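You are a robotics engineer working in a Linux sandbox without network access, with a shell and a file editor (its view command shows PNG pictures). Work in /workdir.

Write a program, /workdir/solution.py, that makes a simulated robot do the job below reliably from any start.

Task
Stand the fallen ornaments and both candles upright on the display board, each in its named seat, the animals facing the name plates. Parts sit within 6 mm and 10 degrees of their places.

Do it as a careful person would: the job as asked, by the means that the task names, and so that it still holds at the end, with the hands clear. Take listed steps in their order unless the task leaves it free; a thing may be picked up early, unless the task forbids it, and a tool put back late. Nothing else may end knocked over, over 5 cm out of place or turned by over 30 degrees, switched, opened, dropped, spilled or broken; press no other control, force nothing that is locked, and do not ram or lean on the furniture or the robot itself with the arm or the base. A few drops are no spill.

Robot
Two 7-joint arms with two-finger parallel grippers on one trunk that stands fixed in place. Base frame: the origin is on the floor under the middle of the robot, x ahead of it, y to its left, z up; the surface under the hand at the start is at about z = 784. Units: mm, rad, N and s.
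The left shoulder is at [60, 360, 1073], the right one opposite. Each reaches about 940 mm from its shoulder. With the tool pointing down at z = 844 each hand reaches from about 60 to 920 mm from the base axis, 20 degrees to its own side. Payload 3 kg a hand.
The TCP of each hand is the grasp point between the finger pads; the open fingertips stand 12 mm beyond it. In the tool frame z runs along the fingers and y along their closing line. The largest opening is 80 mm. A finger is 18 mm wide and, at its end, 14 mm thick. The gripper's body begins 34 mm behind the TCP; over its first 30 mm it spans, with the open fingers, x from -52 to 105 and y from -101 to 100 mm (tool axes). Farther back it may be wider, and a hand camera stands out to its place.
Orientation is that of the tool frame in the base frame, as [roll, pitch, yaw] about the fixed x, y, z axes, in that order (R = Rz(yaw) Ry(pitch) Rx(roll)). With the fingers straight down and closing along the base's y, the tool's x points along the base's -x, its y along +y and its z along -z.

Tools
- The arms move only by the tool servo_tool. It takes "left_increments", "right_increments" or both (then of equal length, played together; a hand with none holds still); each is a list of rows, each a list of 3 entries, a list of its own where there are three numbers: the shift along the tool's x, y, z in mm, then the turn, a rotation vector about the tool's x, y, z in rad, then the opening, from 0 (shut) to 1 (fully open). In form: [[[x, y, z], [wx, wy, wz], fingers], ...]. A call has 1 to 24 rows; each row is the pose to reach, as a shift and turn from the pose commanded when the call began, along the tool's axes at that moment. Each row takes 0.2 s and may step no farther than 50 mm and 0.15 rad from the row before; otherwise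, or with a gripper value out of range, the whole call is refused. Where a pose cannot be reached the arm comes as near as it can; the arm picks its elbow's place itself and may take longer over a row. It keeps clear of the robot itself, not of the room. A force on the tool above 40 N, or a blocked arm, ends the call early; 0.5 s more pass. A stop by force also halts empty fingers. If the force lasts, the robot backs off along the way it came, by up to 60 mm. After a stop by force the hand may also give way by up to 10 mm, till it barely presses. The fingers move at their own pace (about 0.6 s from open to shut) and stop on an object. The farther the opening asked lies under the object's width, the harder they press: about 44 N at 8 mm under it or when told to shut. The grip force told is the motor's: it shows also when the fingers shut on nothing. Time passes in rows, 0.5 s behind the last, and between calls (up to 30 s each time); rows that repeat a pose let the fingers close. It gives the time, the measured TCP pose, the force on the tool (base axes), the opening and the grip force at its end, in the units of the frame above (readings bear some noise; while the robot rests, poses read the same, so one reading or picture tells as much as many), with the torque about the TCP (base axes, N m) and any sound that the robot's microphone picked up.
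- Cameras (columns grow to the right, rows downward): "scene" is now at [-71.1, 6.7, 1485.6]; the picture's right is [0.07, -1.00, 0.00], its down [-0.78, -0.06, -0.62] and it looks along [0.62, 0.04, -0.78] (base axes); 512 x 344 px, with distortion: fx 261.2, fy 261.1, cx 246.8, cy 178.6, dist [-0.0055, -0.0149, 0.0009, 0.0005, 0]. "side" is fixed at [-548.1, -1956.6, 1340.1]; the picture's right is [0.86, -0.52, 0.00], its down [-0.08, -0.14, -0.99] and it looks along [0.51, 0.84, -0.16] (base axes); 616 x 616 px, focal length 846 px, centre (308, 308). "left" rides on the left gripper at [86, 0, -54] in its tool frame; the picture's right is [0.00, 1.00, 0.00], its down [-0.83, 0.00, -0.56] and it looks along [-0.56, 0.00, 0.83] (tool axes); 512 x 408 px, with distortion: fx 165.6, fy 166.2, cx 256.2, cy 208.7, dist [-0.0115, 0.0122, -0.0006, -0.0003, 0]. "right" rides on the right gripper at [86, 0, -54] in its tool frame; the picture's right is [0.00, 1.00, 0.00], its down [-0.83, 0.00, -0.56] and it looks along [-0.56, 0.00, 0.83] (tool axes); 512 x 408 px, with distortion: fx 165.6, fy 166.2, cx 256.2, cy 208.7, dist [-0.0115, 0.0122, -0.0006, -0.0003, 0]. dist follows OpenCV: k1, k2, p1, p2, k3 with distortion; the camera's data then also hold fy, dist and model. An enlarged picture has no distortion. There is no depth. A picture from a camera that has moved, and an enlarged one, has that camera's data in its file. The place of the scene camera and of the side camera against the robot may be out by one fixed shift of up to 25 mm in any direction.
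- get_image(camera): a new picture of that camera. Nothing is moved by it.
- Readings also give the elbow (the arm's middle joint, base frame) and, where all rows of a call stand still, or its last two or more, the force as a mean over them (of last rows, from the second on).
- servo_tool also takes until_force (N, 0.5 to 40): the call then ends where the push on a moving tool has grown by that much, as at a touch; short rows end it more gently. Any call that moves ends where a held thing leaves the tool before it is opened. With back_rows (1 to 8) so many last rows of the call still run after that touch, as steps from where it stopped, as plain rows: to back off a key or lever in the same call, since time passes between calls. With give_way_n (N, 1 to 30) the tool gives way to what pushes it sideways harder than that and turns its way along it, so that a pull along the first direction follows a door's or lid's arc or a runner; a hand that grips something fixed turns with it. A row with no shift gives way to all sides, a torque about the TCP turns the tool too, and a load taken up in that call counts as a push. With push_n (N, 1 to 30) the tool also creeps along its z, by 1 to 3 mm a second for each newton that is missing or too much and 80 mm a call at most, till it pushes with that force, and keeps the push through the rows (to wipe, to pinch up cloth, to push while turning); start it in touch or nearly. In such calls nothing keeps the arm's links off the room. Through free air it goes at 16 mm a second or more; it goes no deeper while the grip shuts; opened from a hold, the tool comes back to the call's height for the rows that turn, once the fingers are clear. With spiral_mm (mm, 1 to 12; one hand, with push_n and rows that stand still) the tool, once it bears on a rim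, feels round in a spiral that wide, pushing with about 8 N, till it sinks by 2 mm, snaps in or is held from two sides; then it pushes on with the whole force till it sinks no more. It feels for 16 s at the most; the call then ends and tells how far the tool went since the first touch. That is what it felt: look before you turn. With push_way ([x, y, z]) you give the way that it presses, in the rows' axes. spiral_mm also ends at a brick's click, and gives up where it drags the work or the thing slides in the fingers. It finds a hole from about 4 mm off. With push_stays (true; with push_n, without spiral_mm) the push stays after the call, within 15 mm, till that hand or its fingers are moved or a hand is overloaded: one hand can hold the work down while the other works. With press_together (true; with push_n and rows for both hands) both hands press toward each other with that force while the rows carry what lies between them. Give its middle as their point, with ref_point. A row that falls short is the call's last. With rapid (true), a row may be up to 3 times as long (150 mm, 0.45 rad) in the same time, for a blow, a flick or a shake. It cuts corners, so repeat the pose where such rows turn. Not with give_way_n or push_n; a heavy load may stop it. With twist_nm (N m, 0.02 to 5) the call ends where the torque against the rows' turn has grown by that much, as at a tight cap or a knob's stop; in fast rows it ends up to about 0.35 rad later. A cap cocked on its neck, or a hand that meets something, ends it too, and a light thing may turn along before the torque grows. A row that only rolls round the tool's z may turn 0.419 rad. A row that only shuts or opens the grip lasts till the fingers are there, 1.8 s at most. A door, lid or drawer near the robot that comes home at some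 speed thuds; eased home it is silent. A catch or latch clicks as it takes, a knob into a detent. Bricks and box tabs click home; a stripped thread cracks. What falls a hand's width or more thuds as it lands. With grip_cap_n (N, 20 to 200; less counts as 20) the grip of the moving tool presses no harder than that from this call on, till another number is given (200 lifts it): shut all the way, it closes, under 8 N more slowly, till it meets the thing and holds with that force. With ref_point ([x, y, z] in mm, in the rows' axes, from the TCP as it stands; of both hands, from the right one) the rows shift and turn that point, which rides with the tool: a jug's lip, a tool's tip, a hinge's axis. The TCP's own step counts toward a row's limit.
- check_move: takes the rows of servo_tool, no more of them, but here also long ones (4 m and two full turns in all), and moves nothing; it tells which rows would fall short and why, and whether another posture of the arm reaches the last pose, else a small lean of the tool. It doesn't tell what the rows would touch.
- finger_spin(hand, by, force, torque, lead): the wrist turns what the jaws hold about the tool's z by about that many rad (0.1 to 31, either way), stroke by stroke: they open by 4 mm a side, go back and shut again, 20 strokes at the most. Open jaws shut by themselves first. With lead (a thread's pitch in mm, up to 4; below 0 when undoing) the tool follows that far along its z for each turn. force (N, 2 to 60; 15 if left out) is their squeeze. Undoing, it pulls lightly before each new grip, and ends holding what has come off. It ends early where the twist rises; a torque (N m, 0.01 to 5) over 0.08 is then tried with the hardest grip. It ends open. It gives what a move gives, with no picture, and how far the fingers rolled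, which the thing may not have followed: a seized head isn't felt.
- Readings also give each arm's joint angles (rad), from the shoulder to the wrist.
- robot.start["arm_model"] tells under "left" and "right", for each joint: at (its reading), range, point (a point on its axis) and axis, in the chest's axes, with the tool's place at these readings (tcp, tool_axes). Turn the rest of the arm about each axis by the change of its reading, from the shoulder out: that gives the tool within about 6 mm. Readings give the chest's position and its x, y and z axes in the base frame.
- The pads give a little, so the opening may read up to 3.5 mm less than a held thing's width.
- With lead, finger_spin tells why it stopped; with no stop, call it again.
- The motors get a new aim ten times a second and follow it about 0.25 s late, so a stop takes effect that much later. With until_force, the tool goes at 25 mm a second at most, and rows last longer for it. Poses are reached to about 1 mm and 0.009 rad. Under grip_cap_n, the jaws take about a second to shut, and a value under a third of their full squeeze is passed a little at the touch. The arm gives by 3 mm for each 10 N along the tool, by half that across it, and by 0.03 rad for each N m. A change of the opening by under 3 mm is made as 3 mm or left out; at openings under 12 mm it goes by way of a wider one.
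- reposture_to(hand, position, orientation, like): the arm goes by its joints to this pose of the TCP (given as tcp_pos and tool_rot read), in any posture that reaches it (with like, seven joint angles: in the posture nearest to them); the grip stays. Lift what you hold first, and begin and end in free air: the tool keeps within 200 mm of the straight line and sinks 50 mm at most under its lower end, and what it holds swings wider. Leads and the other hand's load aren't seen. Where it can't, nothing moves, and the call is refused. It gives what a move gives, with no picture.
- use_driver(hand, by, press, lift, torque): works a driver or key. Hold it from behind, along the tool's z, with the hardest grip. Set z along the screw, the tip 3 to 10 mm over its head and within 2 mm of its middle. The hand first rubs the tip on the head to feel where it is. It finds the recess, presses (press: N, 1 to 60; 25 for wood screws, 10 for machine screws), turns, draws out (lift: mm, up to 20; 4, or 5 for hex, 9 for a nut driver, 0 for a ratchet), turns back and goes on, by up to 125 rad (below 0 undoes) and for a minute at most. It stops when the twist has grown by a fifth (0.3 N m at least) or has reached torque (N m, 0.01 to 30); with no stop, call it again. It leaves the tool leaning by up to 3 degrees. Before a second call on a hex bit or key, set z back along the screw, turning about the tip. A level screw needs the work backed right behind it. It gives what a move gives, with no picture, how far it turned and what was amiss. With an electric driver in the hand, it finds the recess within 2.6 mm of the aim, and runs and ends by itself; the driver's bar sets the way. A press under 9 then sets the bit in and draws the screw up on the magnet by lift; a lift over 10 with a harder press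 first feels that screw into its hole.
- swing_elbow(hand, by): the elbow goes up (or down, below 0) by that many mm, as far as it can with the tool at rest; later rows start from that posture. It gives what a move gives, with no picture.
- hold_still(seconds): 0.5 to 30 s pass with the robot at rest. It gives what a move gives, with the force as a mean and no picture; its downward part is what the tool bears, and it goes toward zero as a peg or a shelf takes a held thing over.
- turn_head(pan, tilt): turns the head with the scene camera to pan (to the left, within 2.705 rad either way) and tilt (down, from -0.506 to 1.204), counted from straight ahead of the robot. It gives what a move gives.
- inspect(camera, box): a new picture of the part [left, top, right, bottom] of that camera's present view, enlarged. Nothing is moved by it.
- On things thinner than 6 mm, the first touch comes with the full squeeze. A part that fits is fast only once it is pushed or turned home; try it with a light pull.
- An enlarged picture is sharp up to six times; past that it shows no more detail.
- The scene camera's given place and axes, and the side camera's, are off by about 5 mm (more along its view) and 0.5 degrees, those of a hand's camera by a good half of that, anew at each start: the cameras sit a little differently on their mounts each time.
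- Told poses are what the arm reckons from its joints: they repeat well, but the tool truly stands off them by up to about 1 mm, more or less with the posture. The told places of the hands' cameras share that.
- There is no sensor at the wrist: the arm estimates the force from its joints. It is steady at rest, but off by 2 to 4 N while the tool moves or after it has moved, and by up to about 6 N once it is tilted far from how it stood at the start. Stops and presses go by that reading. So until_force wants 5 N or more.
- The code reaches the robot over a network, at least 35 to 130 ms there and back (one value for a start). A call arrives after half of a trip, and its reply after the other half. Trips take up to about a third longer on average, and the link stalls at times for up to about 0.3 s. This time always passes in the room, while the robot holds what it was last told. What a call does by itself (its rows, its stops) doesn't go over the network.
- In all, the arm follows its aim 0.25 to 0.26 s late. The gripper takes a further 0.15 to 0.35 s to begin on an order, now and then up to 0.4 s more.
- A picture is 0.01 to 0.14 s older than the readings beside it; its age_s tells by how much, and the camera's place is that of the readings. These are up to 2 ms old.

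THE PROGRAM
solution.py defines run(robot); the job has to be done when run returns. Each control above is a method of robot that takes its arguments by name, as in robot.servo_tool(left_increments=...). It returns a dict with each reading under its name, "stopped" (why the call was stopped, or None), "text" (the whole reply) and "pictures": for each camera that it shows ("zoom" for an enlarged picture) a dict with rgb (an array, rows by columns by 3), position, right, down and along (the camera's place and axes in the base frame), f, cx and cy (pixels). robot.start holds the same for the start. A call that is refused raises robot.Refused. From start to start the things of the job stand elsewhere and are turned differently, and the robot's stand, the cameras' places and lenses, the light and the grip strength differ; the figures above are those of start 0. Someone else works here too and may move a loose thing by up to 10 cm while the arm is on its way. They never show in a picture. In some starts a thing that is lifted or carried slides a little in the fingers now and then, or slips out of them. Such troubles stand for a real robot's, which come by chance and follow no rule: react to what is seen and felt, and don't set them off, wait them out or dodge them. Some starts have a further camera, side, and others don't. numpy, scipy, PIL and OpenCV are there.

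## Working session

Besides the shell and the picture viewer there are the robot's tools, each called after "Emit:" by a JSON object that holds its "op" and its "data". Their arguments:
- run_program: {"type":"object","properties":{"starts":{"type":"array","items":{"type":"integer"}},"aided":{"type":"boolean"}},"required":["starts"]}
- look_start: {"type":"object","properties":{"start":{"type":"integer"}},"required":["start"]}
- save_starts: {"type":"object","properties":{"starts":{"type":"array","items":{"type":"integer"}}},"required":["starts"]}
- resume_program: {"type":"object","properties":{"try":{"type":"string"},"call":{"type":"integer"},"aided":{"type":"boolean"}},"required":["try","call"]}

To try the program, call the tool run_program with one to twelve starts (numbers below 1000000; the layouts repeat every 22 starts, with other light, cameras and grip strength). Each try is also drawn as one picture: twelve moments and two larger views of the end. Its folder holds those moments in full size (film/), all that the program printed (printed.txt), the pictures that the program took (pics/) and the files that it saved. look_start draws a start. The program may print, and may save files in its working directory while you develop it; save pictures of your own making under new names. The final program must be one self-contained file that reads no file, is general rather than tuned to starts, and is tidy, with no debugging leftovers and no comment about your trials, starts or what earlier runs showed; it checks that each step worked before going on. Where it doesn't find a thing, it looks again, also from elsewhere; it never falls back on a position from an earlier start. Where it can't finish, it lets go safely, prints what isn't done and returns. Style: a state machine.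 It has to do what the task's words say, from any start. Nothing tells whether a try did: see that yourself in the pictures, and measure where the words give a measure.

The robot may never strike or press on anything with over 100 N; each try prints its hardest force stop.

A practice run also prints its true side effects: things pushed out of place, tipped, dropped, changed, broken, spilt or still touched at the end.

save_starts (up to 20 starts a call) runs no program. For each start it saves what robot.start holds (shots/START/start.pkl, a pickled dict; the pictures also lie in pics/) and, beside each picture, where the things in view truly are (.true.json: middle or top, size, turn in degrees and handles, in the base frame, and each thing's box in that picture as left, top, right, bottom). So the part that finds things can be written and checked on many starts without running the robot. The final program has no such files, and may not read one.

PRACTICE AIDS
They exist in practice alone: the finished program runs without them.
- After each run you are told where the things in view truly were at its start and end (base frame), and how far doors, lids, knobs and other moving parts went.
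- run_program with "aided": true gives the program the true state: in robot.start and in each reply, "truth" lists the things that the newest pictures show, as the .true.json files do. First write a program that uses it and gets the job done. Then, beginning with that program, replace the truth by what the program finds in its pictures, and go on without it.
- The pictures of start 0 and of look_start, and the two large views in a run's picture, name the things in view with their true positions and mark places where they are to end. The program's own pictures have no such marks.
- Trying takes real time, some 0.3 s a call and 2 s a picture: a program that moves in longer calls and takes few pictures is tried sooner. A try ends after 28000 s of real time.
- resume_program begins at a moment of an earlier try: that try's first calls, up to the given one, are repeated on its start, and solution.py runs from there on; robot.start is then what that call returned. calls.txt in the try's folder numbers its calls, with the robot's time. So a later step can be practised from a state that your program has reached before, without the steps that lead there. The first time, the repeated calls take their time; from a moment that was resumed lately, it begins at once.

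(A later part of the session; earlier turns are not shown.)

View /workdir/runs/038_start207/film.png

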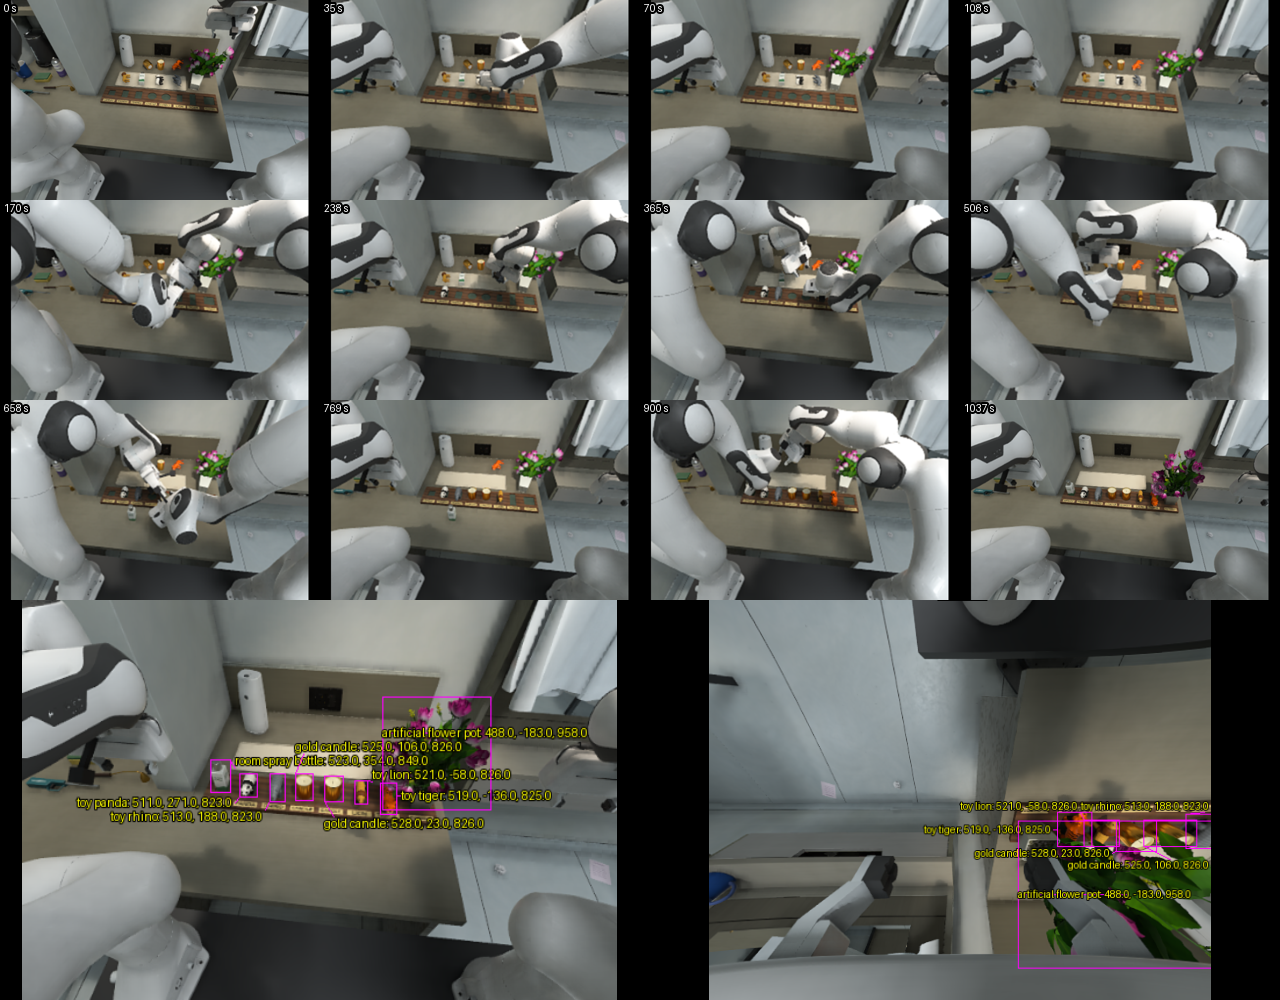

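```bash
cd /workdir && head -5 runs/038_start207/calls.txt | cut -c1-250; grep -n "as much\|stopped" runs/038_start207/calls.txt | head -40 | cut -c1-220; ls runs/038_start207/pics | sed -n '1,8p;150,160p'; cat tools/mont.py
```

```text
1 0.1 s inspect
2 2.7 s reposture_to
3 4.4 s reposture_to
4 6.2 s reposture_to
5 7.9 s reposture_to
000_left.json
000_left.png
000_right.json
000_right.png
000_scene.json
000_scene.png
000_side.json
000_side.png
265_zoom.png
267_zoom.json
267_zoom.png
268_zoom.json
268_zoom.png
275_zoom.json
275_zoom.png
276_zoom.json
276_zoom.png
279_zoom.json
279_zoom.png
import pickle,sys,cv2,numpy as np
ims=[]
for s in [0,1,12,13,19,20]:
    d=pickle.load(open(f'shots/{s}/start.pkl','rb'))
    im=d['pictures']['scene']['rgb'][:,:,::-1].copy()
    cv2.putText(im,str(s),(5,20),0,0.7,(0,255,255),2)
    ims.append(im)
cv2.imwrite('viz/m.png',np.vstack([np.hstack(ims[:3]),np.hstack(ims[3:])]))
```

```bash
cd /workdir && cat > tools/pm.py <<'EOF'
import sys,glob,cv2,numpy as np,os
run=sys.argv[1]; fs=sorted(glob.glob(f'/workdir/runs/{run}/pics/*_zoom.png'),key=lambda f:int(os.path.basename(f).split('_')[0]))
num=lambda f:int(os.path.basename(f).split('_')[0])
if len(sys.argv)==2: print([num(f) for f in fs]); sys.exit()
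sel=[]
for a in sys.argv[2:]:
    if '-' in a: lo,hi=map(int,a.split('-')); sel+=[f for f in fs if lo<=num(f)<=hi]
    else: sel+=[f for f in fs if num(f)==int(a)]
ims=[]
for f in sel:
    im=cv2.imread(f); im=cv2.convertScaleAbs(im,alpha=115/max(im.mean(),50)); k=320/im.shape[1]; im=cv2.resize(im,(320,int(im.shape[0]*k)),interpolation=cv2.INTER_AREA)
    cv2.putText(im,str(num(f)),(3,14),0,.5,(0,255,255),1); ims.append(np.pad(im,((0,256-im.shape[0]),(0,0),(0,0))))
while len(ims)%5: ims.append(ims[0]*0)
cv2.imwrite('/workdir/viz/m.png',np.vstack([np.hstack(ims[i:i+5]) for i in range(0,len(ims),5)])); print(len(sel))
EOF
awk '$2>400 && $2<640 {printf "%s:%s:%s ", $1,$2,substr($4,1,3)}' runs/038_start207/calls.txt; echo; cat runs/038_start207/pics/267_zoom.json | cut -c1-400
```

```text
256:401.2:ser 257:402.2:ser 258:404.0:ser 259:406.3:rep 260:408.3:rep 261:410.4:rep 262:411.8:ser 263:413.9:rep 264:416.8:rep 265:416.8:ins 266:421.1:ins 267:421.2:ins 268:421.3:ins 269:424.6:rep 270:426.7:rep 271:427.8:rep 272:430.3:rep 273:433.2:rep 274:433.2:ins 275:434.1:ser 276:434.1:ins 277:434.2:ins 278:438.9:rep 279:441.0:rep 280:442.7:rep 281:444.1:rep 282:445.6:rep 283:448.1:rep 284:451.0:rep 285:451.1:ins 286:451.9:ser 287:451.9:ins 288:452.0:ins 289:455.1:ser 290:458.0:rep 291:461.0:rep 292:462.1:rep 293:464.7:rep 294:467.1:rep 295:467.1:ins 296:468.0:ser 297:468.0:ins 298:468.1:ins 299:471.2:ser 300:473.6:rep 301:475.8:rep 302:476.9:rep 303:479.6:rep 304:481.8:rep 305:481.9:ins 306:486.1:ins 307:486.2:ins 308:486.2:ins 309:487.6:ser 310:487.7:ins 311:487.8:ins 312:491.2:ser 313:493.6:rep 314:495.8:rep 315:497.0:rep 316:499.6:rep 317:501.8:rep 318:501.8:ins 319:502.6:ser 320:502.7:ins 321:502.8:ins 322:506.3:ser 323:508.6:rep 324:510.8:rep 325:512.0:rep 326:514.9:rep 327:517.1:rep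 328:517.3:ins 329:518.2:ser 330:518.2:ins 331:518.3:ins 332:521.6:ser 333:523.9:rep 334:526.0:rep 335:527.3:rep 336:529.9:rep 337:532.0:rep 338:532.1:ins 339:533.0:ser 340:533.0:ins 341:533.1:ins 342:537.0:ser 343:539.2:rep 344:541.4:rep 345:542.6:rep 346:545.1:rep 347:548.0:rep 348:548.1:ins 349:548.9:ser 350:549.0:ins 351:549.1:ins 352:552.6:ser 353:555.5:rep 354:557.7:rep 355:559.0:rep 356:562.3:rep 357:564.5:rep 358:564.5:ins 359:565.4:ser 360:565.4:ins 361:565.5:ins 362:569.2:ser 363:572.2:rep 364:574.4:rep 365:575.4:ser 366:576.4:ser 367:577.4:ser 368:580.8:ser 369:582.3:rep 370:584.0:rep 371:584.0:ins 372:584.5:ins 373:587.1:rep 374:587.2:ins 375:588.7:rep 376:588.8:ins 377:588.9:ins 378:592.1:rep 379:593.6:rep 380:593.7:ins 381:595.4:rep 382:597.4:rep 383:599.3:rep 384:599.4:ins 385:609.3:ser 386:610.4:rep 387:612.8:rep 388:612.9:ins 389:615.0:ser 390:618.0:ser 391:619.6:ser 392:621.4:ser 393:624.0:ser 394:627.9:rep 395:630.3:rep 396:631.5:ser 397:634.0:rep 398:636.6:rep 399:638.1:rep 400:638.2:ins 401:638.3:ins 
{"position": [642.6, 146.0, 950.8], "right": [0.8662, -0.4996, -0.0044], "down": [-0.2129, -0.3772, 0.9013], "along": [-0.452, -0.7799, -0.4331], "f": 541.8, "cx": 259.7, "cy": 200.2, "age_s": 0.045}
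```

```bash
cd /workdir && python3 tools/pm.py 038_start207 265-288 305-311 350 351 && echo ok
```

```text
15
ok
```

View /workdir/viz/m.png

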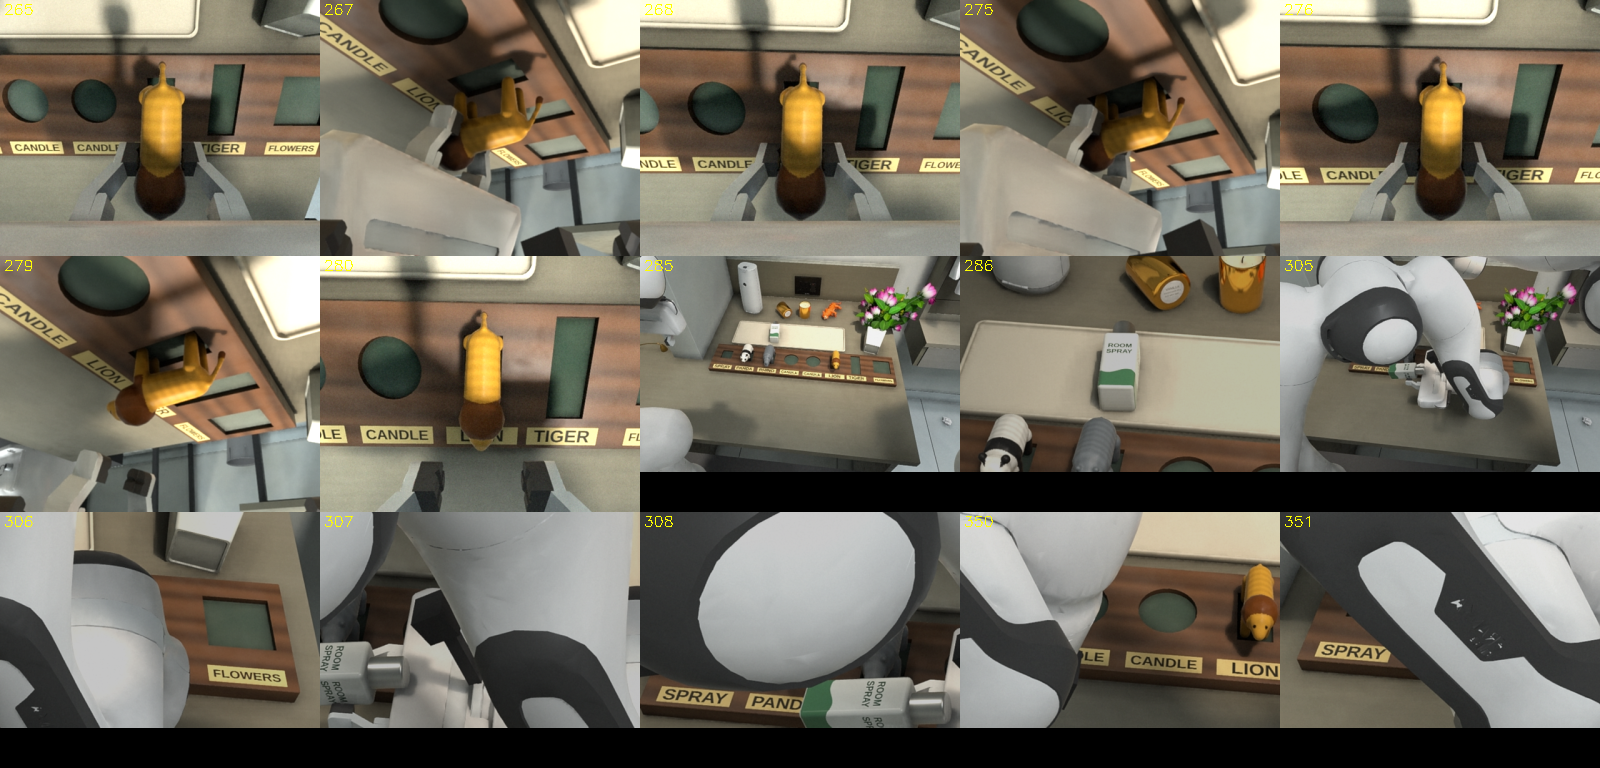

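```bash
cd /workdir && python3 tools/pm.py 038_start207 | cut -c1-2000 | tr ',' ' ' | tr -s ' ' | grep -o " 28[0-9].* 4[0-9][0-9] " | cut -c1-700; python3 tools/pm.py 038_start207 287-305 309-345 && echo ok
```

```text
 280 285 286 290 293 305 306 307 308 315 317 318 326 328 329 337 339 340 348 349 350 351 353 354 361 363 364 372 374 375 382 385 386 393 395 396 404 406 407 417 418 420 422 423 427 431 435 448 449 470 472 473 475 476 482 483 486 487 496 497 
12
ok
```

View /workdir/viz/m.png

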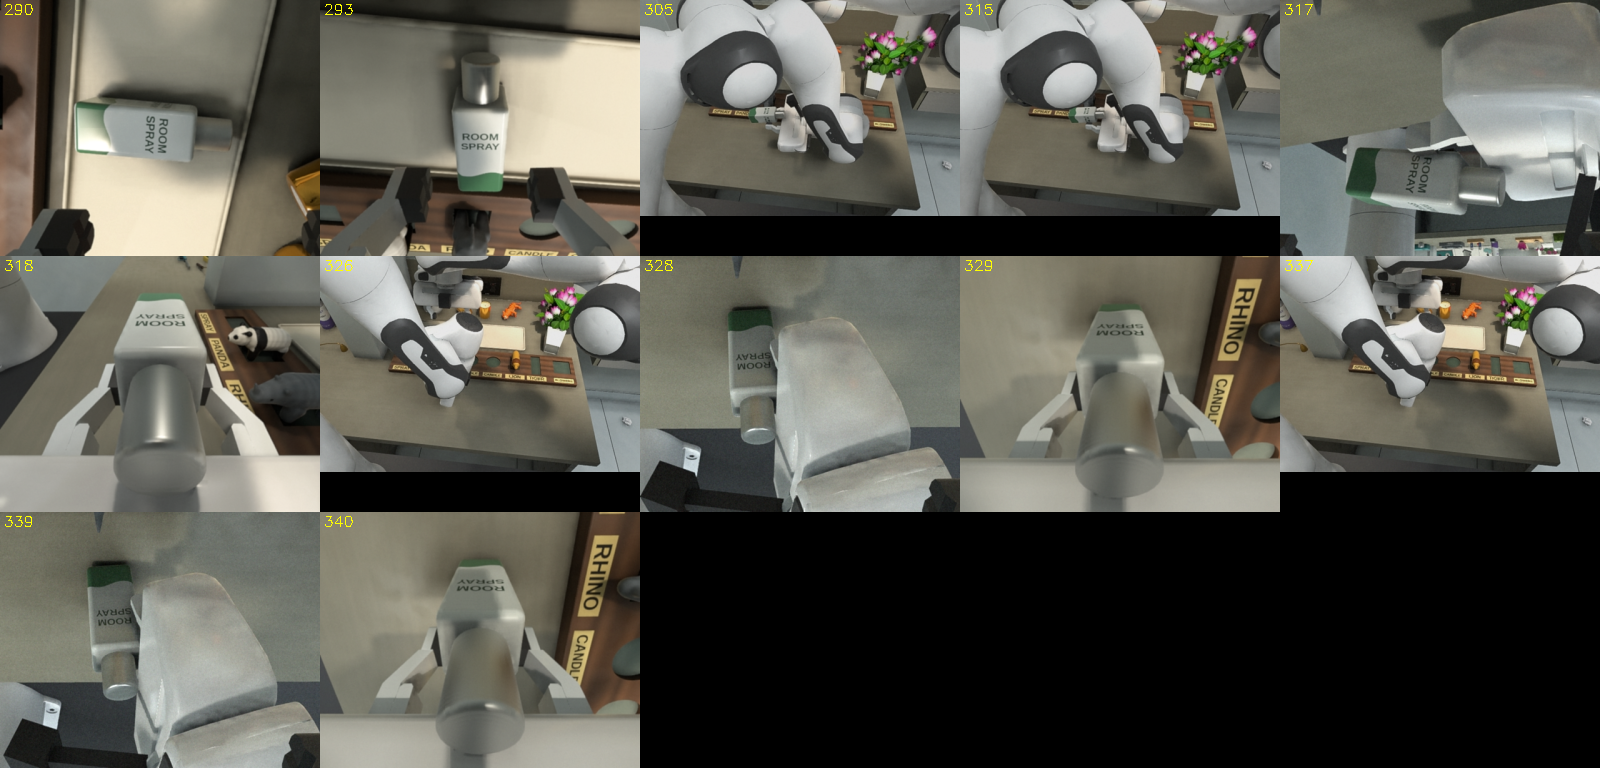

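```bash
cd /workdir && tools/build.sh dev/record.py dev/trace.py && cat dev/trace.py | head -120
```

```text
2771 /workdir/solution.py

# ---- development tracing
NAMES={'spray':'spray','candle':'gold candle','pot':'flower pot'}
def truth_of(c,name,near):
    T=[x for x in c.readings.get('truth') or () if NAMES.get(name,name) in x['name']]
    return min(T,key=lambda x:np.linalg.norm(x['centre']-near)) if T else None
def vs_truth(c,name,frame):
    if frame is None: return None
    ce=apply(frame,SHAPES[name].centre); x=truth_of(c,name,ce)
    return x and f"err{(ce-x['centre']).round(1)} tilt {math.degrees(math.acos(min(1,frame[2,2]))):.0f}/{x['tilt']} yaw {math.degrees(math.atan2(frame[1,0],frame[0,0])):.0f}/{x['yaw']}"
CALLS=[0]; T0=time.time()
_call=Cell.call
def _c(s,control,**a):
    CALLS[0]+=1; r=_call(s,control,**a)
    if r['stopped']: 
        h=a.get('hand') or ('left' if 'left_increments' in a else 'right')
        log('      stop',CALLS[0],control,h,r['stopped'][:70],np.array(r[h+'_tcp_pos']),np.array(r[h+'_contact_force']))
    snd=[l for l in r['text'].split('\n') if 'sound' in l.lower() or 'heard' in l.lower()]
    if snd: log('      SOUND',CALLS[0],snd)
    return r
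Cell.call=_c
def wrap_state(name):
    f=getattr(Job,name)
    @functools.wraps(f)
    def g(s):
        TAG[0]=name+' '+(s.thing.name if s.thing else ''); t=time.process_time()
        log(f"{name} {s.thing.name if s.thing else ''} call {CALLS[0]} view {len(REC)} t {s.cell.readings['time_s']:.0f} real {time.time()-T0:.0f}")
        try: r=f(s)
        except Trouble as e: log('   TROUBLE',e); raise
        if name in('choose','route') and s.reach and r.__name__ in('pick','place','pass_on'):
            q=s.reach; g_=q.grasp or (q.takes and q.takes.grasp)
            log('   plan',s.thing.name,q.hand.name,q.purpose or r.__name__,f'cost {q.cost:.1f}',six(q.goal).round(),g_ and f'at {g_.tool[:3,3].round()} lean {g_.lean:.0f} w {g_.width:.0f}')
        if name=='survey':
            log('   '+'; '.join(f"{t.name} {'SEAT' if t.seat else None if t.pose is None else t.centre.round()}" for t in s.cell.things))
        if name=='verify' and STOP_AFTER and s.thing.name==STOP_AFTER: return None
        return r
    setattr(Job,name,g)
for n in 'align survey choose pick shift lift route pass_on place verify abandon recover finish'.split(): wrap_state(n)
_locate=locate
def locate(cell,thing,views):
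    old=thing.pose; _locate(cell,thing,views)
    log('   locate',thing.name,[v.number for v in views],np.array([agreement(thing.shape,thing.pose,v,cell.screens(thing)) for v in views]),'moved',np.array(difference(old,thing.pose,thing.shape.centre)),vs_truth(cell,thing.name,thing.pose))
_ml=measure_load
def measure_load(hand,*h):
    old=hand.load_pose; t=time.process_time(); v=_ml(hand,*h); d=inverse(hand.tool)@hand.load_pose@inverse(old)@hand.tool
    log('   load',hand.load.name,[x.number for x in v],np.array([agreement(hand.load.shape,hand.load_pose,x,hand.cell.screens()) for x in v]),'moved',six(d).round(1),vs_truth(hand.cell,hand.load.name,hand.load_pose),f'w {hand.width} {time.process_time()-t:.1f}s')
    for x in v: REC[x.number]['fitted']=(hand.load.name,hand.load_pose)
    return v
_grip=grip
def grip(hand,thing,grasp,frame):
    log('   grip off',six(inverse(frame@grasp.tool)@hand.tool).round(1),'force',hand.reading('contact_force'))
    _grip(hand,thing,grasp,frame); log('   grip',hand.width,round(grasp.width,1),hand.reading('gripper_force'),hand.reading('contact_force'))
_lower=lower
def lower(hand,goal):
    r=_lower(hand,goal); log('   lower',round(r,1),six(inverse(goal)@hand.tool).round(1),hand.reading('contact_force')); return r
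_cal=calibrate
def calibrate(board,views,bp,cp,screens=()):
    b,m=_cal(board,views,bp,cp,screens)
    if len(views)>1 or (bp is SLIDING_PLAY and m<.55): log('   board',[v.number for v in views],six(inverse(board)@b),round(m,2))
    return b,m
_an=anchored
def anchored(camera,view,shape,frame):
    e=view.told; v=_an(camera,view,shape,frame); REC[v.number]['anchor']=v.told@inverse(e); return v
_si=sits_in
def sits_in(cell,seat,frame):
    r=_si(cell,seat,frame); log('   sits',r,six(inverse(nearest(seat.poses(cell.board),frame))@frame).round(1),vs_truth(cell,seat.name,frame)); return r
_pw=plan_watch
def plan_watch(holder,goal):
    t=time.process_time(); r=_pw(holder,goal)
    log('   watch',r and (round(r.cost,1),(apply(r.goal,holder.cell.cameras[r.hand.name].mount[:3,3])-goal[:3,3]).round()),f'{time.process_time()-t:.1f}s'); return r
_hop=Hand.hop
def hop(s,a,b,tool=None):
    try: r=_hop(s,a,b,tool)
    except Trouble as e:
        if not getattr(e,'told',0):
            e.told=1; o=s.cell.obstacles(s); g=lambda q:s.gap(np.array([q]),o,s.width,s.load_balls())[0].round()
            log('      HOPFAIL',s.name,a,b,s.joints,g(a),g(b),g(s.joints),'other',s.other.joints)
        raise
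    if not r: log('      hop astray',s.name,b,s.joints)
    return r
Hand.hop=hop
_bs=board_stays
def board_stays(cell,view):
    b=cell.board; r=_bs(cell,view)
    if not r: log('   BOARD MOVED',six(inverse(b)@cell.board))
    return r
_ws=watch_seat
def watch_seat(cell,thing,view):
    had=thing.seat; _ws(cell,thing,view)
    if had and not thing.seat: log('   WATCHSEAT',thing.name,view.number,vs_truth(cell,thing.name,thing.pose))
STOP_AFTER=None
def run(robot):
    j=Job(robot)
    try: j.run()
    finally: dump(j.cell); log('end',CALLS[0],len(REC),j.cell.readings['time_s'],time.time()-T0,time.process_time())
```

Emit:
{"op": "run_program", "data": {"starts": [207,210,205,211], "aided": true}}

```text
start 207: the program ran to its end; ended at 1365 s after 828 calls; force stops 0; side effects: none; picture: runs/039_start207/film.png
truly, at the start (base frame, mm): room spray bottle middle [674.0, 191.0, 806.0], turned -85.0 degrees; toy panda middle [672.0, 75.0, 807.0], turned -2.0 degrees; toy rhino middle [671.0, -42.0, 809.0], turned -172.0 degrees; gold candle middle [816.0, 171.0, 809.0], turned -53.0 degrees; gold candle middle [815.0, 79.0, 815.0], turned -92.0 degrees; toy lion middle [672.0, 302.0, 803.0], turned 6.0 degrees; toy tiger middle [851.0, -45.0, 801.0], turned 159.0 degrees; artificial flower pot middle [763.0, -225.0, 877.0], turned -104.0 degrees; lighter trigger middle [472.0, 893.0, 794.0], slid to -0.0 (shut 0.0, open 7.0); candle snuffer middle [537.0, 708.0, 802.0], turned -88.0 degrees; gas lighter middle [475.0, 862.0, 794.0], turned -90.0 degrees
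truly, at the end (base frame, mm): room spray bottle middle [529.0, 354.0, 849.0], turned 0.0 degrees; toy panda middle [516.0, 272.0, 823.0], turned -180.0 degrees; toy rhino middle [517.0, 189.0, 823.0], turned -180.0 degrees; gold candle middle [529.0, 23.0, 826.0], turned 8.0 degrees; gold candle middle [529.0, 107.0, 826.0], turned -111.0 degrees; toy lion middle [522.0, -58.0, 826.0], turned 180.0 degrees; toy tiger middle [522.0, -134.0, 825.0], turned 180.0 degrees; artificial flower pot middle [488.0, -182.0, 958.0], turned 180.0 degrees
truly, parts that move: lighter trigger slides from 0 (shut) to 7 (open) mm: -0 at the start, -0 to -0 on the way, -0 at the end; small spray bottle trigger turns from 0 (shut) to 20 (open) degrees: -0 at the start, -0 to -0 on the way, -0 at the end; air freshener lid turns from 0 (shut) to 92 (open) degrees: -0 at the start, -0 to -0 on the way, -0 at the end; socket switch turns from -6 (shut) to 6 (open) degrees: -6 at the start, -6 to -6 on the way, -6 at the end; air freshener lid catch slides from 0 (shut) to 4 (open) mm: -0 at the start, -0 to -0 on the way, -0 at the end; spray button slides from 0 (shut) to 2 (open) mm: -0 at the start, -0 to -0 on the way, -0 at the end
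place: the panda slipped out of the left hand
the panda stands in its seat
the rhino stands in its seat
the lion stands in its seat
the spray stands in its seat
the candle stands in its seat
the candle stands in its seat
place: the tiger slipped out of the right hand
place: the tiger slipped out of the left hand
lift: the tiger slipped out of the left hand
the tiger stands in its seat
the pot stands in its seat
All things stand in their seats.

start 210: the program ran to its end; ended at 1876 s after 1174 calls; force stops 0; side effects: none; picture: runs/039_start210/film.png
truly, at the start (base frame, mm): room spray bottle middle [674.0, 41.0, 806.0], turned -85.0 degrees; toy panda middle [672.0, -75.0, 807.0], turned -2.0 degrees; toy rhino middle [671.0, -192.0, 809.0], turned -172.0 degrees; gold candle middle [813.0, 5.0, 809.0], turned -55.0 degrees; gold candle middle [792.0, -79.0, 815.0], turned -85.0 degrees; toy lion middle [672.0, 153.0, 803.0], turned 6.0 degrees; toy tiger middle [863.0, -180.0, 801.0], turned 155.0 degrees; artificial flower pot middle [763.0, -375.0, 877.0], turned -104.0 degrees; display board middle [518.0, -85.0, 792.0], turned -90.0 degrees; air freshener lid catch middle [867.0, 165.0, 992.0], slid to -0.0 (shut 0.0, open 4.0); flat tray middle [672.0, -20.0, 788.0], turned -90.0 degrees; spray button middle [885.0, 165.0, 996.0], slid to -0.0 (shut 0.0, open 2.0)
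truly, at the end (base frame, mm): room spray bottle middle [529.0, 204.0, 849.0], turned 0.0 degrees; toy panda middle [515.0, 121.0, 823.0], turned 180.0 degrees; toy rhino middle [516.0, 39.0, 823.0], turned -180.0 degrees; gold candle middle [530.0, -43.0, 826.0], turned -115.0 degrees; gold candle middle [529.0, -127.0, 826.0], turned -75.0 degrees; toy lion middle [522.0, -208.0, 826.0], turned 180.0 degrees; toy tiger middle [521.0, -284.0, 825.0], turned -179.0 degrees; artificial flower pot middle [489.0, -332.0, 958.0], turned 180.0 degrees; candle snuffer middle [537.0, 559.0, 802.0], turned -88.0 degrees
truly, parts that move: air freshener lid catch slides from 0 (shut) to 4 (open) mm: -0 at the start, -0 to -0 on the way, -0 at the end; spray button slides from 0 (shut) to 2 (open) mm: -0 at the start, -0 to -0 on the way, -0 at the end; air freshener lid turns from 0 (shut) to 92 (open) degrees: -0 at the start, -0 to -0 on the way, -0 at the end; socket switch turns from -6 (shut) to 6 (open) degrees: -6 at the start, -6 to -6 on the way, -6 at the end; air freshener switch slides from 0 (shut) to 14 (open) mm: 0 at the start, 0 to 0 on the way, 0 at the end; air freshener press arm slides from 0 (shut) to 4 (open) mm: -0 at the start, -0 to -0 on the way, -0 at the end
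choose: the panda is not where it was
choose: the panda is not where it was
choose: the panda is not where it was
choose: the panda is not where it was
the lion stands in its seat
the spray stands in its seat
the candle stands in its seat
the candle stands in its seat
choose: the panda is not where it was
the rhino stands in its seat
choose: the panda is not where it was
choose: the panda is not where it was
the tiger stands in its seat
the panda stands in its seat
the spray stands in its seat
survey: no clear way for the left hand
the pot stands in its seat
All things stand in their seats.

start 205: the program ran to its end; ended at 1084 s after 667 calls; force stops 0; side effects: none; picture: runs/039_start205/film.png
truly, at the start (base frame, mm): room spray bottle middle [678.0, 211.0, 806.0], turned -84.0 degrees; toy panda middle [678.0, 95.0, 807.0], turned -1.0 degrees; toy rhino middle [680.0, -22.0, 809.0], turned -170.0 degrees; gold candle middle [812.0, 201.0, 809.0], turned -95.0 degrees; gold candle middle [821.0, 89.0, 815.0], turned -62.0 degrees; toy lion middle [674.0, 322.0, 803.0], turned 7.0 degrees; toy tiger middle [855.0, -26.0, 801.0], turned 148.0 degrees; artificial flower pot middle [763.0, -225.0, 877.0], turned -104.0 degrees; lighter trigger middle [472.0, 893.0, 794.0], slid to -0.0 (shut 0.0, open 7.0); candle snuffer middle [537.0, 708.0, 802.0], turned -88.0 degrees; display board middle [518.0, 65.0, 792.0], turned -90.0 degrees; gas lighter middle [475.0, 862.0, 794.0], turned -90.0 degrees
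truly, at the end (base frame, mm): room spray bottle middle [529.0, 354.0, 849.0], turned 0.0 degrees; toy panda middle [516.0, 272.0, 823.0], turned -180.0 degrees; toy rhino middle [516.0, 189.0, 823.0], turned 180.0 degrees; gold candle middle [529.0, 22.0, 826.0], turned -54.0 degrees; gold candle middle [529.0, 106.0, 826.0], turned -51.0 degrees; toy lion middle [522.0, -58.0, 826.0], turned -180.0 degrees; toy tiger middle [520.0, -134.0, 825.0], turned -180.0 degrees; artificial flower pot middle [489.0, -182.0, 958.0], turned 179.0 degrees
truly, parts that move: lighter trigger slides from 0 (shut) to 7 (open) mm: -0 at the start, -0 to -0 on the way, -0 at the end; air freshener lid turns from 0 (shut) to 92 (open) degrees: -0 at the start, -0 to -0 on the way, -0 at the end; socket switch turns from -6 (shut) to 6 (open) degrees: -6 at the start, -6 to -6 on the way, -6 at the end; small spray bottle trigger turns from 0 (shut) to 20 (open) degrees: -0 at the start, -0 to -0 on the way, -0 at the end
the panda stands in its seat
the rhino stands in its seat
place: the lion slipped out of the right hand
the lion stands in its seat
the spray stands in its seat
the candle stands in its seat
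the candle stands in its seat
place: the tiger slipped out of the right hand
the tiger stands in its seat
the pot stands in its seat
All things stand in their seats.

start 211: the program ran to its end; ended at 1084 s after 683 calls; force stops 0; side effects: none; picture: runs/039_start211/film.png
truly, at the start (base frame, mm): room spray bottle middle [676.0, 73.0, 806.0], turned -84.0 degrees; toy panda middle [676.0, -42.0, 807.0], turned -1.0 degrees; toy rhino middle [677.0, -159.0, 809.0], turned -171.0 degrees; gold candle middle [825.0, 90.0, 809.0], turned -53.0 degrees; gold candle middle [797.0, -65.0, 815.0], turned -86.0 degrees; toy lion middle [673.0, 185.0, 803.0], turned 6.0 degrees; toy tiger middle [852.0, -157.0, 801.0], turned 168.0 degrees; artificial flower pot middle [763.0, -375.0, 877.0], turned -104.0 degrees; display board middle [518.0, -85.0, 792.0], turned -90.0 degrees; flat tray middle [675.0, 12.0, 788.0], turned -89.0 degrees; air freshener lid catch middle [889.0, 217.0, 992.0], slid to -0.0 (shut 0.0, open 4.0)
truly, at the end (base frame, mm): room spray bottle middle [529.0, 205.0, 849.0], turned 0.0 degrees; toy panda middle [515.0, 121.0, 823.0], turned 180.0 degrees; toy rhino middle [516.0, 39.0, 823.0], turned -180.0 degrees; gold candle middle [528.0, -128.0, 826.0], turned -85.0 degrees; gold candle middle [529.0, -43.0, 826.0], turned -86.0 degrees; toy lion middle [522.0, -209.0, 826.0], turned -179.0 degrees; toy tiger middle [521.0, -287.0, 825.0], turned -179.0 degrees; artificial flower pot middle [489.0, -332.0, 958.0], turned 179.0 degrees; candle snuffer middle [537.0, 558.0, 802.0], turned -88.0 degrees
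truly, parts that move: air freshener lid catch slides from 0 (shut) to 4 (open) mm: -0 at the start, -0 to -0 on the way, -0 at the end; air freshener lid turns from 0 (shut) to 92 (open) degrees: -0 at the start, -0 to -0 on the way, -0 at the end; socket switch turns from -6 (shut) to 6 (open) degrees: -6 at the start, -6 to -6 on the way, -6 at the end; spray button slides from 0 (shut) to 2 (open) mm: -0 at the start, -0 to -0 on the way, -0 at the end; air freshener switch slides from 0 (shut) to 14 (open) mm: 0 at the start, 0 to 0 on the way, 0 at the end
the panda stands in its seat
the rhino stands in its seat
the lion stands in its seat
the spray stands in its seat
the candle stands in its seat
the candle stands in its seat
the tiger stands in its seat
the pot stands in its seat
All things stand in their seats.
```

```bash
cd /workdir && tools/lg 039_start210 1 45 170; echo ....; grep -n "spray" runs/039_start207/log.txt | tr -s ' ' | cut -c1-170 | grep -v "panda SEAT\|panda \[" | head -30
```

```text
align call 0 view 0 t 0 real 0
 board [1, 2, 3, 4, 5, 6, 7, 8, 9, 10] [ 0.54 2.64 0.3 -0.02 -0.01 -1.35] 0.98
 board [12, 13, 14] [-0. -0. 0. 0. 0. 0.] 0.96
survey call 36 view 15 t 50 real 38
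 panda [928. 233. 812.]; rhino [ 673. -194. 808.]; lion [677. 152. 802.]; spray [676. 39. 805.]; candle [812. 2. 811.]; candle [792. -82. 817.]; tiger [ 862. -184. 803.];
choose call 45 view 24 t 50 real 65
 locate panda [25, 24] [0.61 0.2 ] moved [64.31 13.54] err[207. 266.6 5. ] tilt 166/103 yaw 18/-2.0
 locate rhino [27, 26] [0.88 0.46] moved [3.79 1.46] err[-0.9 0.5 -1.1] tilt 120/119 yaw -172/-172.0
 locate lion [29, 28] [0.81 0.43] moved [4.11 0.64] err[ 0.8 -1.8 -2.3] tilt 86/85 yaw 5/6.0
 plan lion left pass cost 13.4 [ 665. 157. 804. -176. -10. 5.] at [-1. -3. 37.] lean 90 w 26
pick lion call 64 view 30 t 101 real 118
 locate lion [30, 29, 28] [0.88 0.52 0.47] moved [2.13 0.77] err[-1.2 -1.2 -2. ] tilt 87/85 yaw 6/6.0
 grip off [-0.5 -0.3 -0.2 0. -0. -0.2] force [0.8, -1.6, 0.4]
 grip 25.0 25.6 39.6 [0.9, -1.7, 0.6]
lift lion call 70 view 31 t 125 real 135
route lion call 71 view 31 t 127 real 137
 plan lion left pass_on cost 3.3 [ 416. -6. 883. -137. -21. 141.] at [24. 0. 38.] lean 30 w 31
pass_on lion call 71 view 31 t 127 real 138
 load lion [31, 32] [0.6 0.85] moved [ 0.9 0.9 -2.4 1.4 1.1 0.8] err[ 1.3 0.2 -1.6] tilt 48/48 yaw 147/147.0 w 25.0 2.7s
route lion call 86 view 33 t 150 real 166
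 plan lion left place cost 2.0 [ 360. -173. 801. -180. -9. 90.] None
place lion call 86 view 33 t 150 real 166
 watch (np.float64(3.0), array([263., 4., 77.])) 0.3s
 load lion [34, 35] [0.61 0.77] moved [ 0.9 -1.2 -0.5 -0.6 -0.4 -0.2] err[ 0.1 -0.3 0.4] tilt 89/88 yaw 90/90.0 w 24.8 2.4s
 load lion [36, 37] [0.59 0.69] moved [-0.8 -0.5 0.2 -0.3 0.4 -0.2] err[-0.1 -1.2 0.8] tilt 88/88 yaw 90/90.0 w 24.8 2.4s
 lower 0.3 [-0.5 0.4 -0.3 0.1 -0.1 0.1] [0.8, -1.5, 0.2]
 load lion [38, 39] [0.57 0.7 ] moved [ 0.2 0.1 0.5 -0. 1.5 0.1] err[-0.4 -0.6 -0.1] tilt 88/87 yaw 89/89.0 w 24.8 2.4s
verify lion call 108 view 42 t 179 real 206
 locate lion [40, 41] [0.89 0.42] moved [6.85 2.63] err[-8.1 0.6 -0.2] tilt 86/85 yaw 88/89.0
survey lion call 108 view 42 t 179 real 207
 panda [954. 215. 808.]; rhino [ 670. -192. 808.]; lion [ 361. -163. 799.]; spray [676. 39. 805.]; candle [812. 2. 811.]; candle [792. -82. 817.]; tiger [ 862. -184. 803.
choose call 116 view 45 t 190 real 220
 locate panda [46, 45] [0.54 0.37] moved [78.72 72.67] err[207.3 266.5 4.1] tilt 166/103 yaw 24/-2.0
 TROUBLE the panda is not where it was
recover panda call 130 view 53 t 207 real 252
survey panda call 130 view 53 t 207 real 252
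 panda [915. 215. 812.]; rhino [ 670. -192. 808.]; lion [ 361. -163. 799.]; spray [676. 39. 805.]; candle [812. 2. 811.]; candle [792. -82. 817.]; tiger [ 862. -184. 803.
choose call 137 view 56 t 224 real 264
 locate panda [57, 56] [0.58 0.19] moved [ 53.46 129.17] err[196.9 262.5 5.7] tilt 171/103 yaw 22/-2.0
 TROUBLE the panda is not where it was
recover panda call 149 view 64 t 237 real 293
survey panda call 149 view 64 t 237 real 293
 panda [892. 207. 812.]; rhino [ 670. -192. 808.]; lion [ 361. -163. 799.]; spray [676. 39. 805.]; candle [812. 2. 811.]; candle [792. -82. 817.]; tiger [ 862. -184. 803.
....
134: locate spray [89, 88] [0.68 0.66] moved [2.71 2.85] err[ 0.6 0.4 -0.7] tilt 89/90 yaw 93/-87.0
135: plan spray left stand cost 5.1 [ 697. 195. 805. -177. -1. 3.] at [ 0. 0. 73.] lean 90 w 36
136:pick spray call 302 view 90 t 495 real 578
137: locate spray [90, 89, 88] [0.87 0.7 0.64] moved [1.32 2.65] err[0.6 0.7 0.6] tilt 91/90 yaw 93/-87.0
140:lift spray call 308 view 91 t 512 real 592
141:route spray call 309 view 91 t 513 real 594
142: plan spray left place cost 0.7 [ 368. 146. 857. 26. -90. -116.] None
143:place spray call 309 view 91 t 513 real 594
149: load spray [95, 96] [0.55 0.51] moved [-1.9 -0.6 -0.2 0. 1.7 -0.1] err[ 0.2 0.7 -1. ] tilt 2/2 yaw 0/0.0 w 34.9 2.4s
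150: load spray [97, 98] [0.57 0.53] moved [-0.2 -0.1 0.1 -0. 0.2 -0.1] err[-0.1 0.5 -1.1] tilt 0/0 yaw -0/0.0 w 34.9 2.3s
154: load spray [99, 100] [0.61 0.51] moved [-0.1 0.1 0.1 0. -0.4 -0.1] err[-0.5 0.8 -1. ] tilt 0/0 yaw -0/0.0 w 34.9 2.1s
155:verify spray call 335 view 103 t 551 real 660
156: locate spray [101, 102] [0.83 0.88] moved [2.15 0.35] err[ 0.8 -0.7 0.5] tilt 0/0 yaw -0/0.0
157:survey spray call 335 view 103 t 551 real 661
160: locate spray [105, 104] [0.65 0.76] moved [1.19 1.76] err[ 1.1 -0.1 -0.5] tilt 0/0 yaw 2/0.0
161: plan spray left seat cost 3.4 [369. 144. 856. 180. -40. 92.] at [ 0. 0. 73.] lean 40 w 36
162:pick spray call 344 view 106 t 568 real 677
163: locate spray [106, 105, 104] [0.91 0.62 0.68] moved [0.88 1.26] err[ 1.4 -0.2 0.3] tilt 0/0 yaw 0/0.0
166:lift spray call 349 view 107 t 582 real 688
167:route spray call 350 view 107 t 584 real 691
168: plan spray left place cost 1.0 [529. 355. 868. 180. -40. 90.] None
169:place spray call 350 view 107 t 584 real 691
171: load spray [108, 109] [0.83 0.78] moved [-0.1 -0.6 0.2 0.1 0.5 -0.2] err[-0.8 0.5 -0.1] tilt 1/1 yaw -0/0.0 w 34.9 0.5s
172: load spray [110, 111] [0.83 0.76] moved [-0.1 0.1 -0.3 0.1 0. -0. ] err[-0.1 0.4 1. ] tilt 0/0 yaw 0/0.0 w 34.9 0.5s
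176: load spray [112, 113] [0.56 0.66] moved [-1.1 0.1 0.4 0. 1. -0. ] err[-0.2 0.5 -0.8] tilt 1/0 yaw 0/0.0 w 34.9 2.1s
178:verify spray call 374 view 116 t 610 real 733
179: locate spray [114, 115] [0.86 0.59] moved [0.98 2.3 ] err[-0.3 1.2 -0.1] tilt 0/0 yaw -2/0.0
181:survey spray call 374 view 116 t 610 real 734
```

```bash
cd /workdir && tools/run.sh dev/view.py 039_start210 15:panda 16:panda 17:panda 18:panda 19:panda 20:panda 21:panda 22:panda 23:panda 24:panda 25:panda 46:panda && echo ok; tools/lg 039_start207 142 154 170
```

```text
ok
 plan spray left place cost 0.7 [ 368. 146. 857. 26. -90. -116.] None
place spray call 309 view 91 t 513 real 594
 watch (np.float64(4.5), array([221., -80., 139.])) 0.3s
 board [92, 93, 94] [ 3.92 -0.01 0. -0. -0. -0.06] 0.96
 board [92, 93, 94] [-0.07 -0.01 0. -0. -0. -0.06] 0.97
 board [92, 93, 94] [ 0.55 -0.4 0. -0. -0. -0.31] 0.73
 board [92, 93, 94] [ 0.01 -0. 0. -0. -0. -0. ] 0.96
 load spray [95, 96] [0.55 0.51] moved [-1.9 -0.6 -0.2 0. 1.7 -0.1] err[ 0.2 0.7 -1. ] tilt 2/2 yaw 0/0.0 w 34.9 2.4s
 load spray [97, 98] [0.57 0.53] moved [-0.2 -0.1 0.1 -0. 0.2 -0.1] err[-0.1 0.5 -1.1] tilt 0/0 yaw -0/0.0 w 34.9 2.3s
 lower -1.1 [-1.1 0.3 -0.5 -0.2 -0. -0. ] [2.5, -1.8, -2.3]
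 load spray [99, 100] [0.61 0.51] moved [-0.1 0.1 0.1 0. -0.4 -0.1] err[-0.5 0.8 -1. ] tilt 0/0 yaw -0/0.0 w 34.9 2.1s
```

View /workdir/viz/m.png

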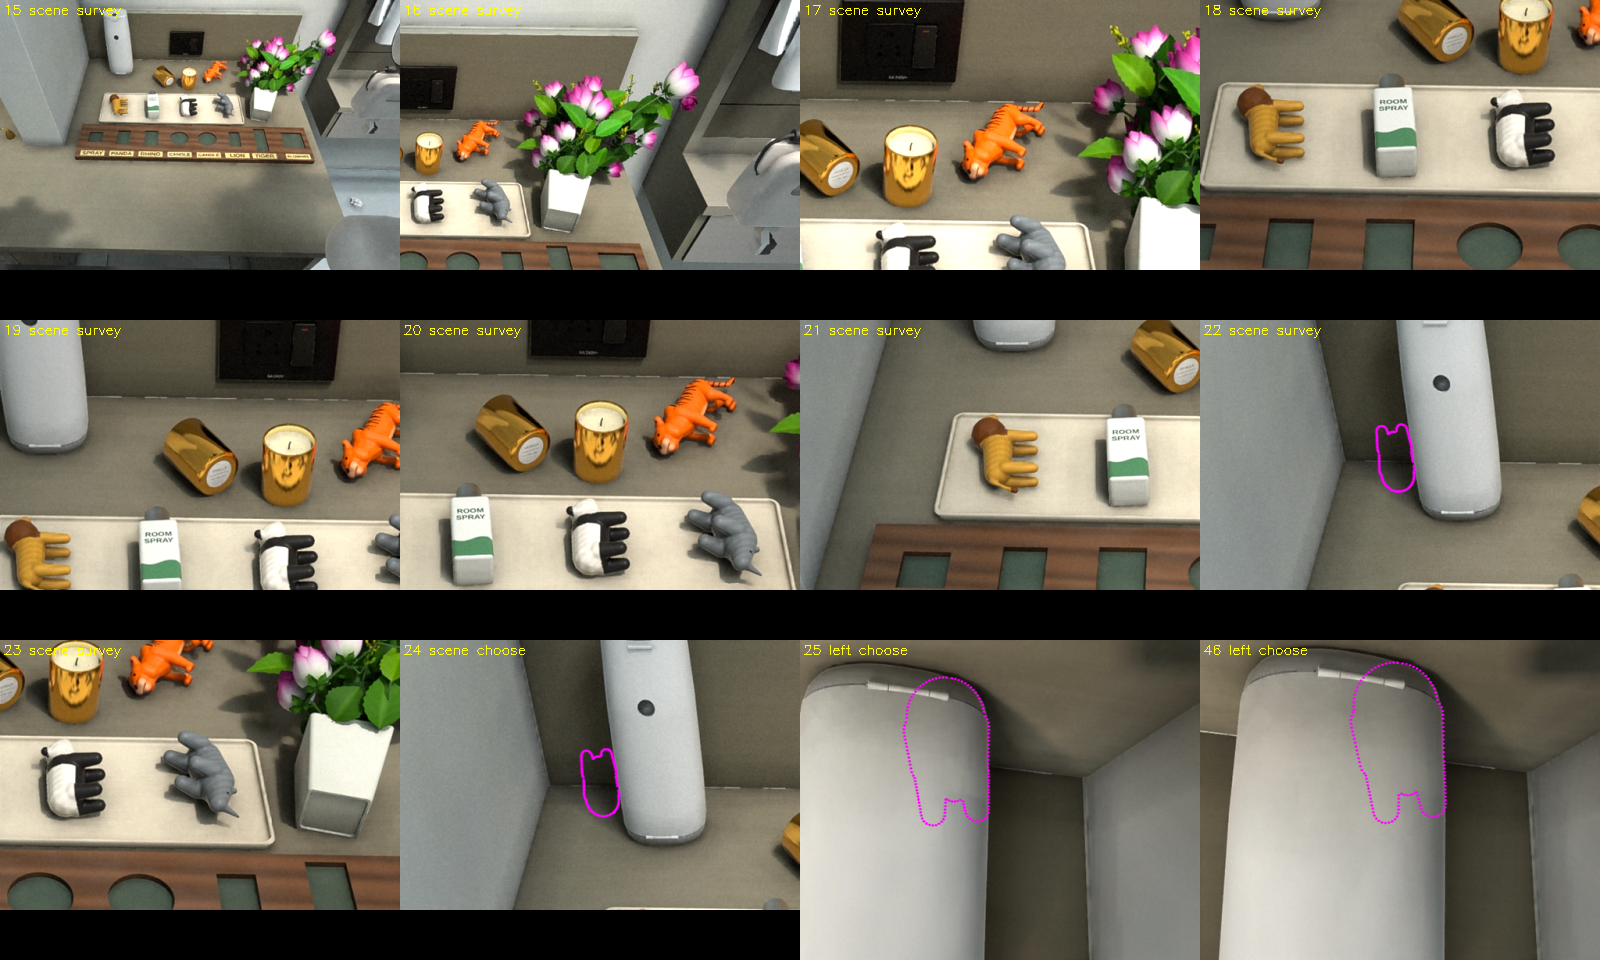

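```bash
cd /workdir && cat > /tmp/p210.py <<'EOF'
d=load_rec("039_start210")
c=cell_at(d,22)
for cam in d['cams'].values(): cam.cell=c
v=d['view'](15); th=[t for t in c.things if t.name=='panda'][0]; th.pose=None
print('cast',d['casts'],[(t.name,t.pose is not None) for t in c.things],c.freshener)
shape=th.shape
print([ (v.eye+r*(806-v.eye[2])/r[2]).round() for r in spots(v,shape)])
print('sight',np.array(sightings(c,th,v)))
v2=d['view'](22)
p=sightings(c,th,v)[0]
s,f=identify(c,th,v2,p); print(s,six(f),outline_match(shape,f,v2,c.screens(th)),colour_match(shape,f,v2,c.screens(th),0))
v3=d['view'](20); s,f=identify(c,th,v3,np.array([672,-75,806.])); print(s,six(f),outline_match(shape,f,v3,c.screens(th)),colour_match(shape,f,v3,c.screens(th),0))
ims=[]
for w in (v,v2,v3):
    ims.append(np.vstack([w.rgb[:,:,::-1],cv2.cvtColor((w.tint('black')*255).astype(np.uint8),cv2.COLOR_GRAY2BGR)]))
cv2.imwrite('/workdir/viz/m.png',np.hstack(ims))
EOF
tools/run.sh /tmp/p210.py 2>&1 | tail -20 | cut -c1-600 && echo ok
```

```text
cast {'left': array([ 0.  ,  0.05, -0.05]), 'right': array([ 0.  , -0.06,  0.02]), 'scene': array([ 0.  ,  0.02, -0.03])} [('panda', False), ('rhino', False), ('lion', True), ('spray', True), ('candle', True), ('candle', True), ('tiger', True), ('pot', True)] None
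[array([1022.,  -79.,  806.]), array([139., 201., 806.]), array([ 145., -196.,  806.]), array([ 147., -285.,  806.]), array([142.,  -4., 806.]), array([142.,  23., 806.]), array([143., -31., 806.]), array([140., 119., 806.]), array([138., 270., 806.]), array([144., -86., 806.]), array([137., 318., 806.]), array([1409., -956.,  806.]), array([ 623., -498.,  806.]), array([931., 229., 806.]), array([ 812., -523.,  806.]), array([1407., -853.,  806.]), array([1204., -742.,  806.]), array([ 571., -634.,  806.]), array([ 872., -811.,  806.])]
sight [[930.6  229.29 806.3 ]]
0.5321013140289779 [ 924.12  232.47  838.14 -179.79   -6.2    11.22] (np.float64(0.49836045772735826), 120) 0.5947629
0.7753519118198512 [ 657.5  -102.3   814.15 -105.17   -3.04   -3.44] (np.float64(0.8186800434602771), 193) 0.6948854
ok
```

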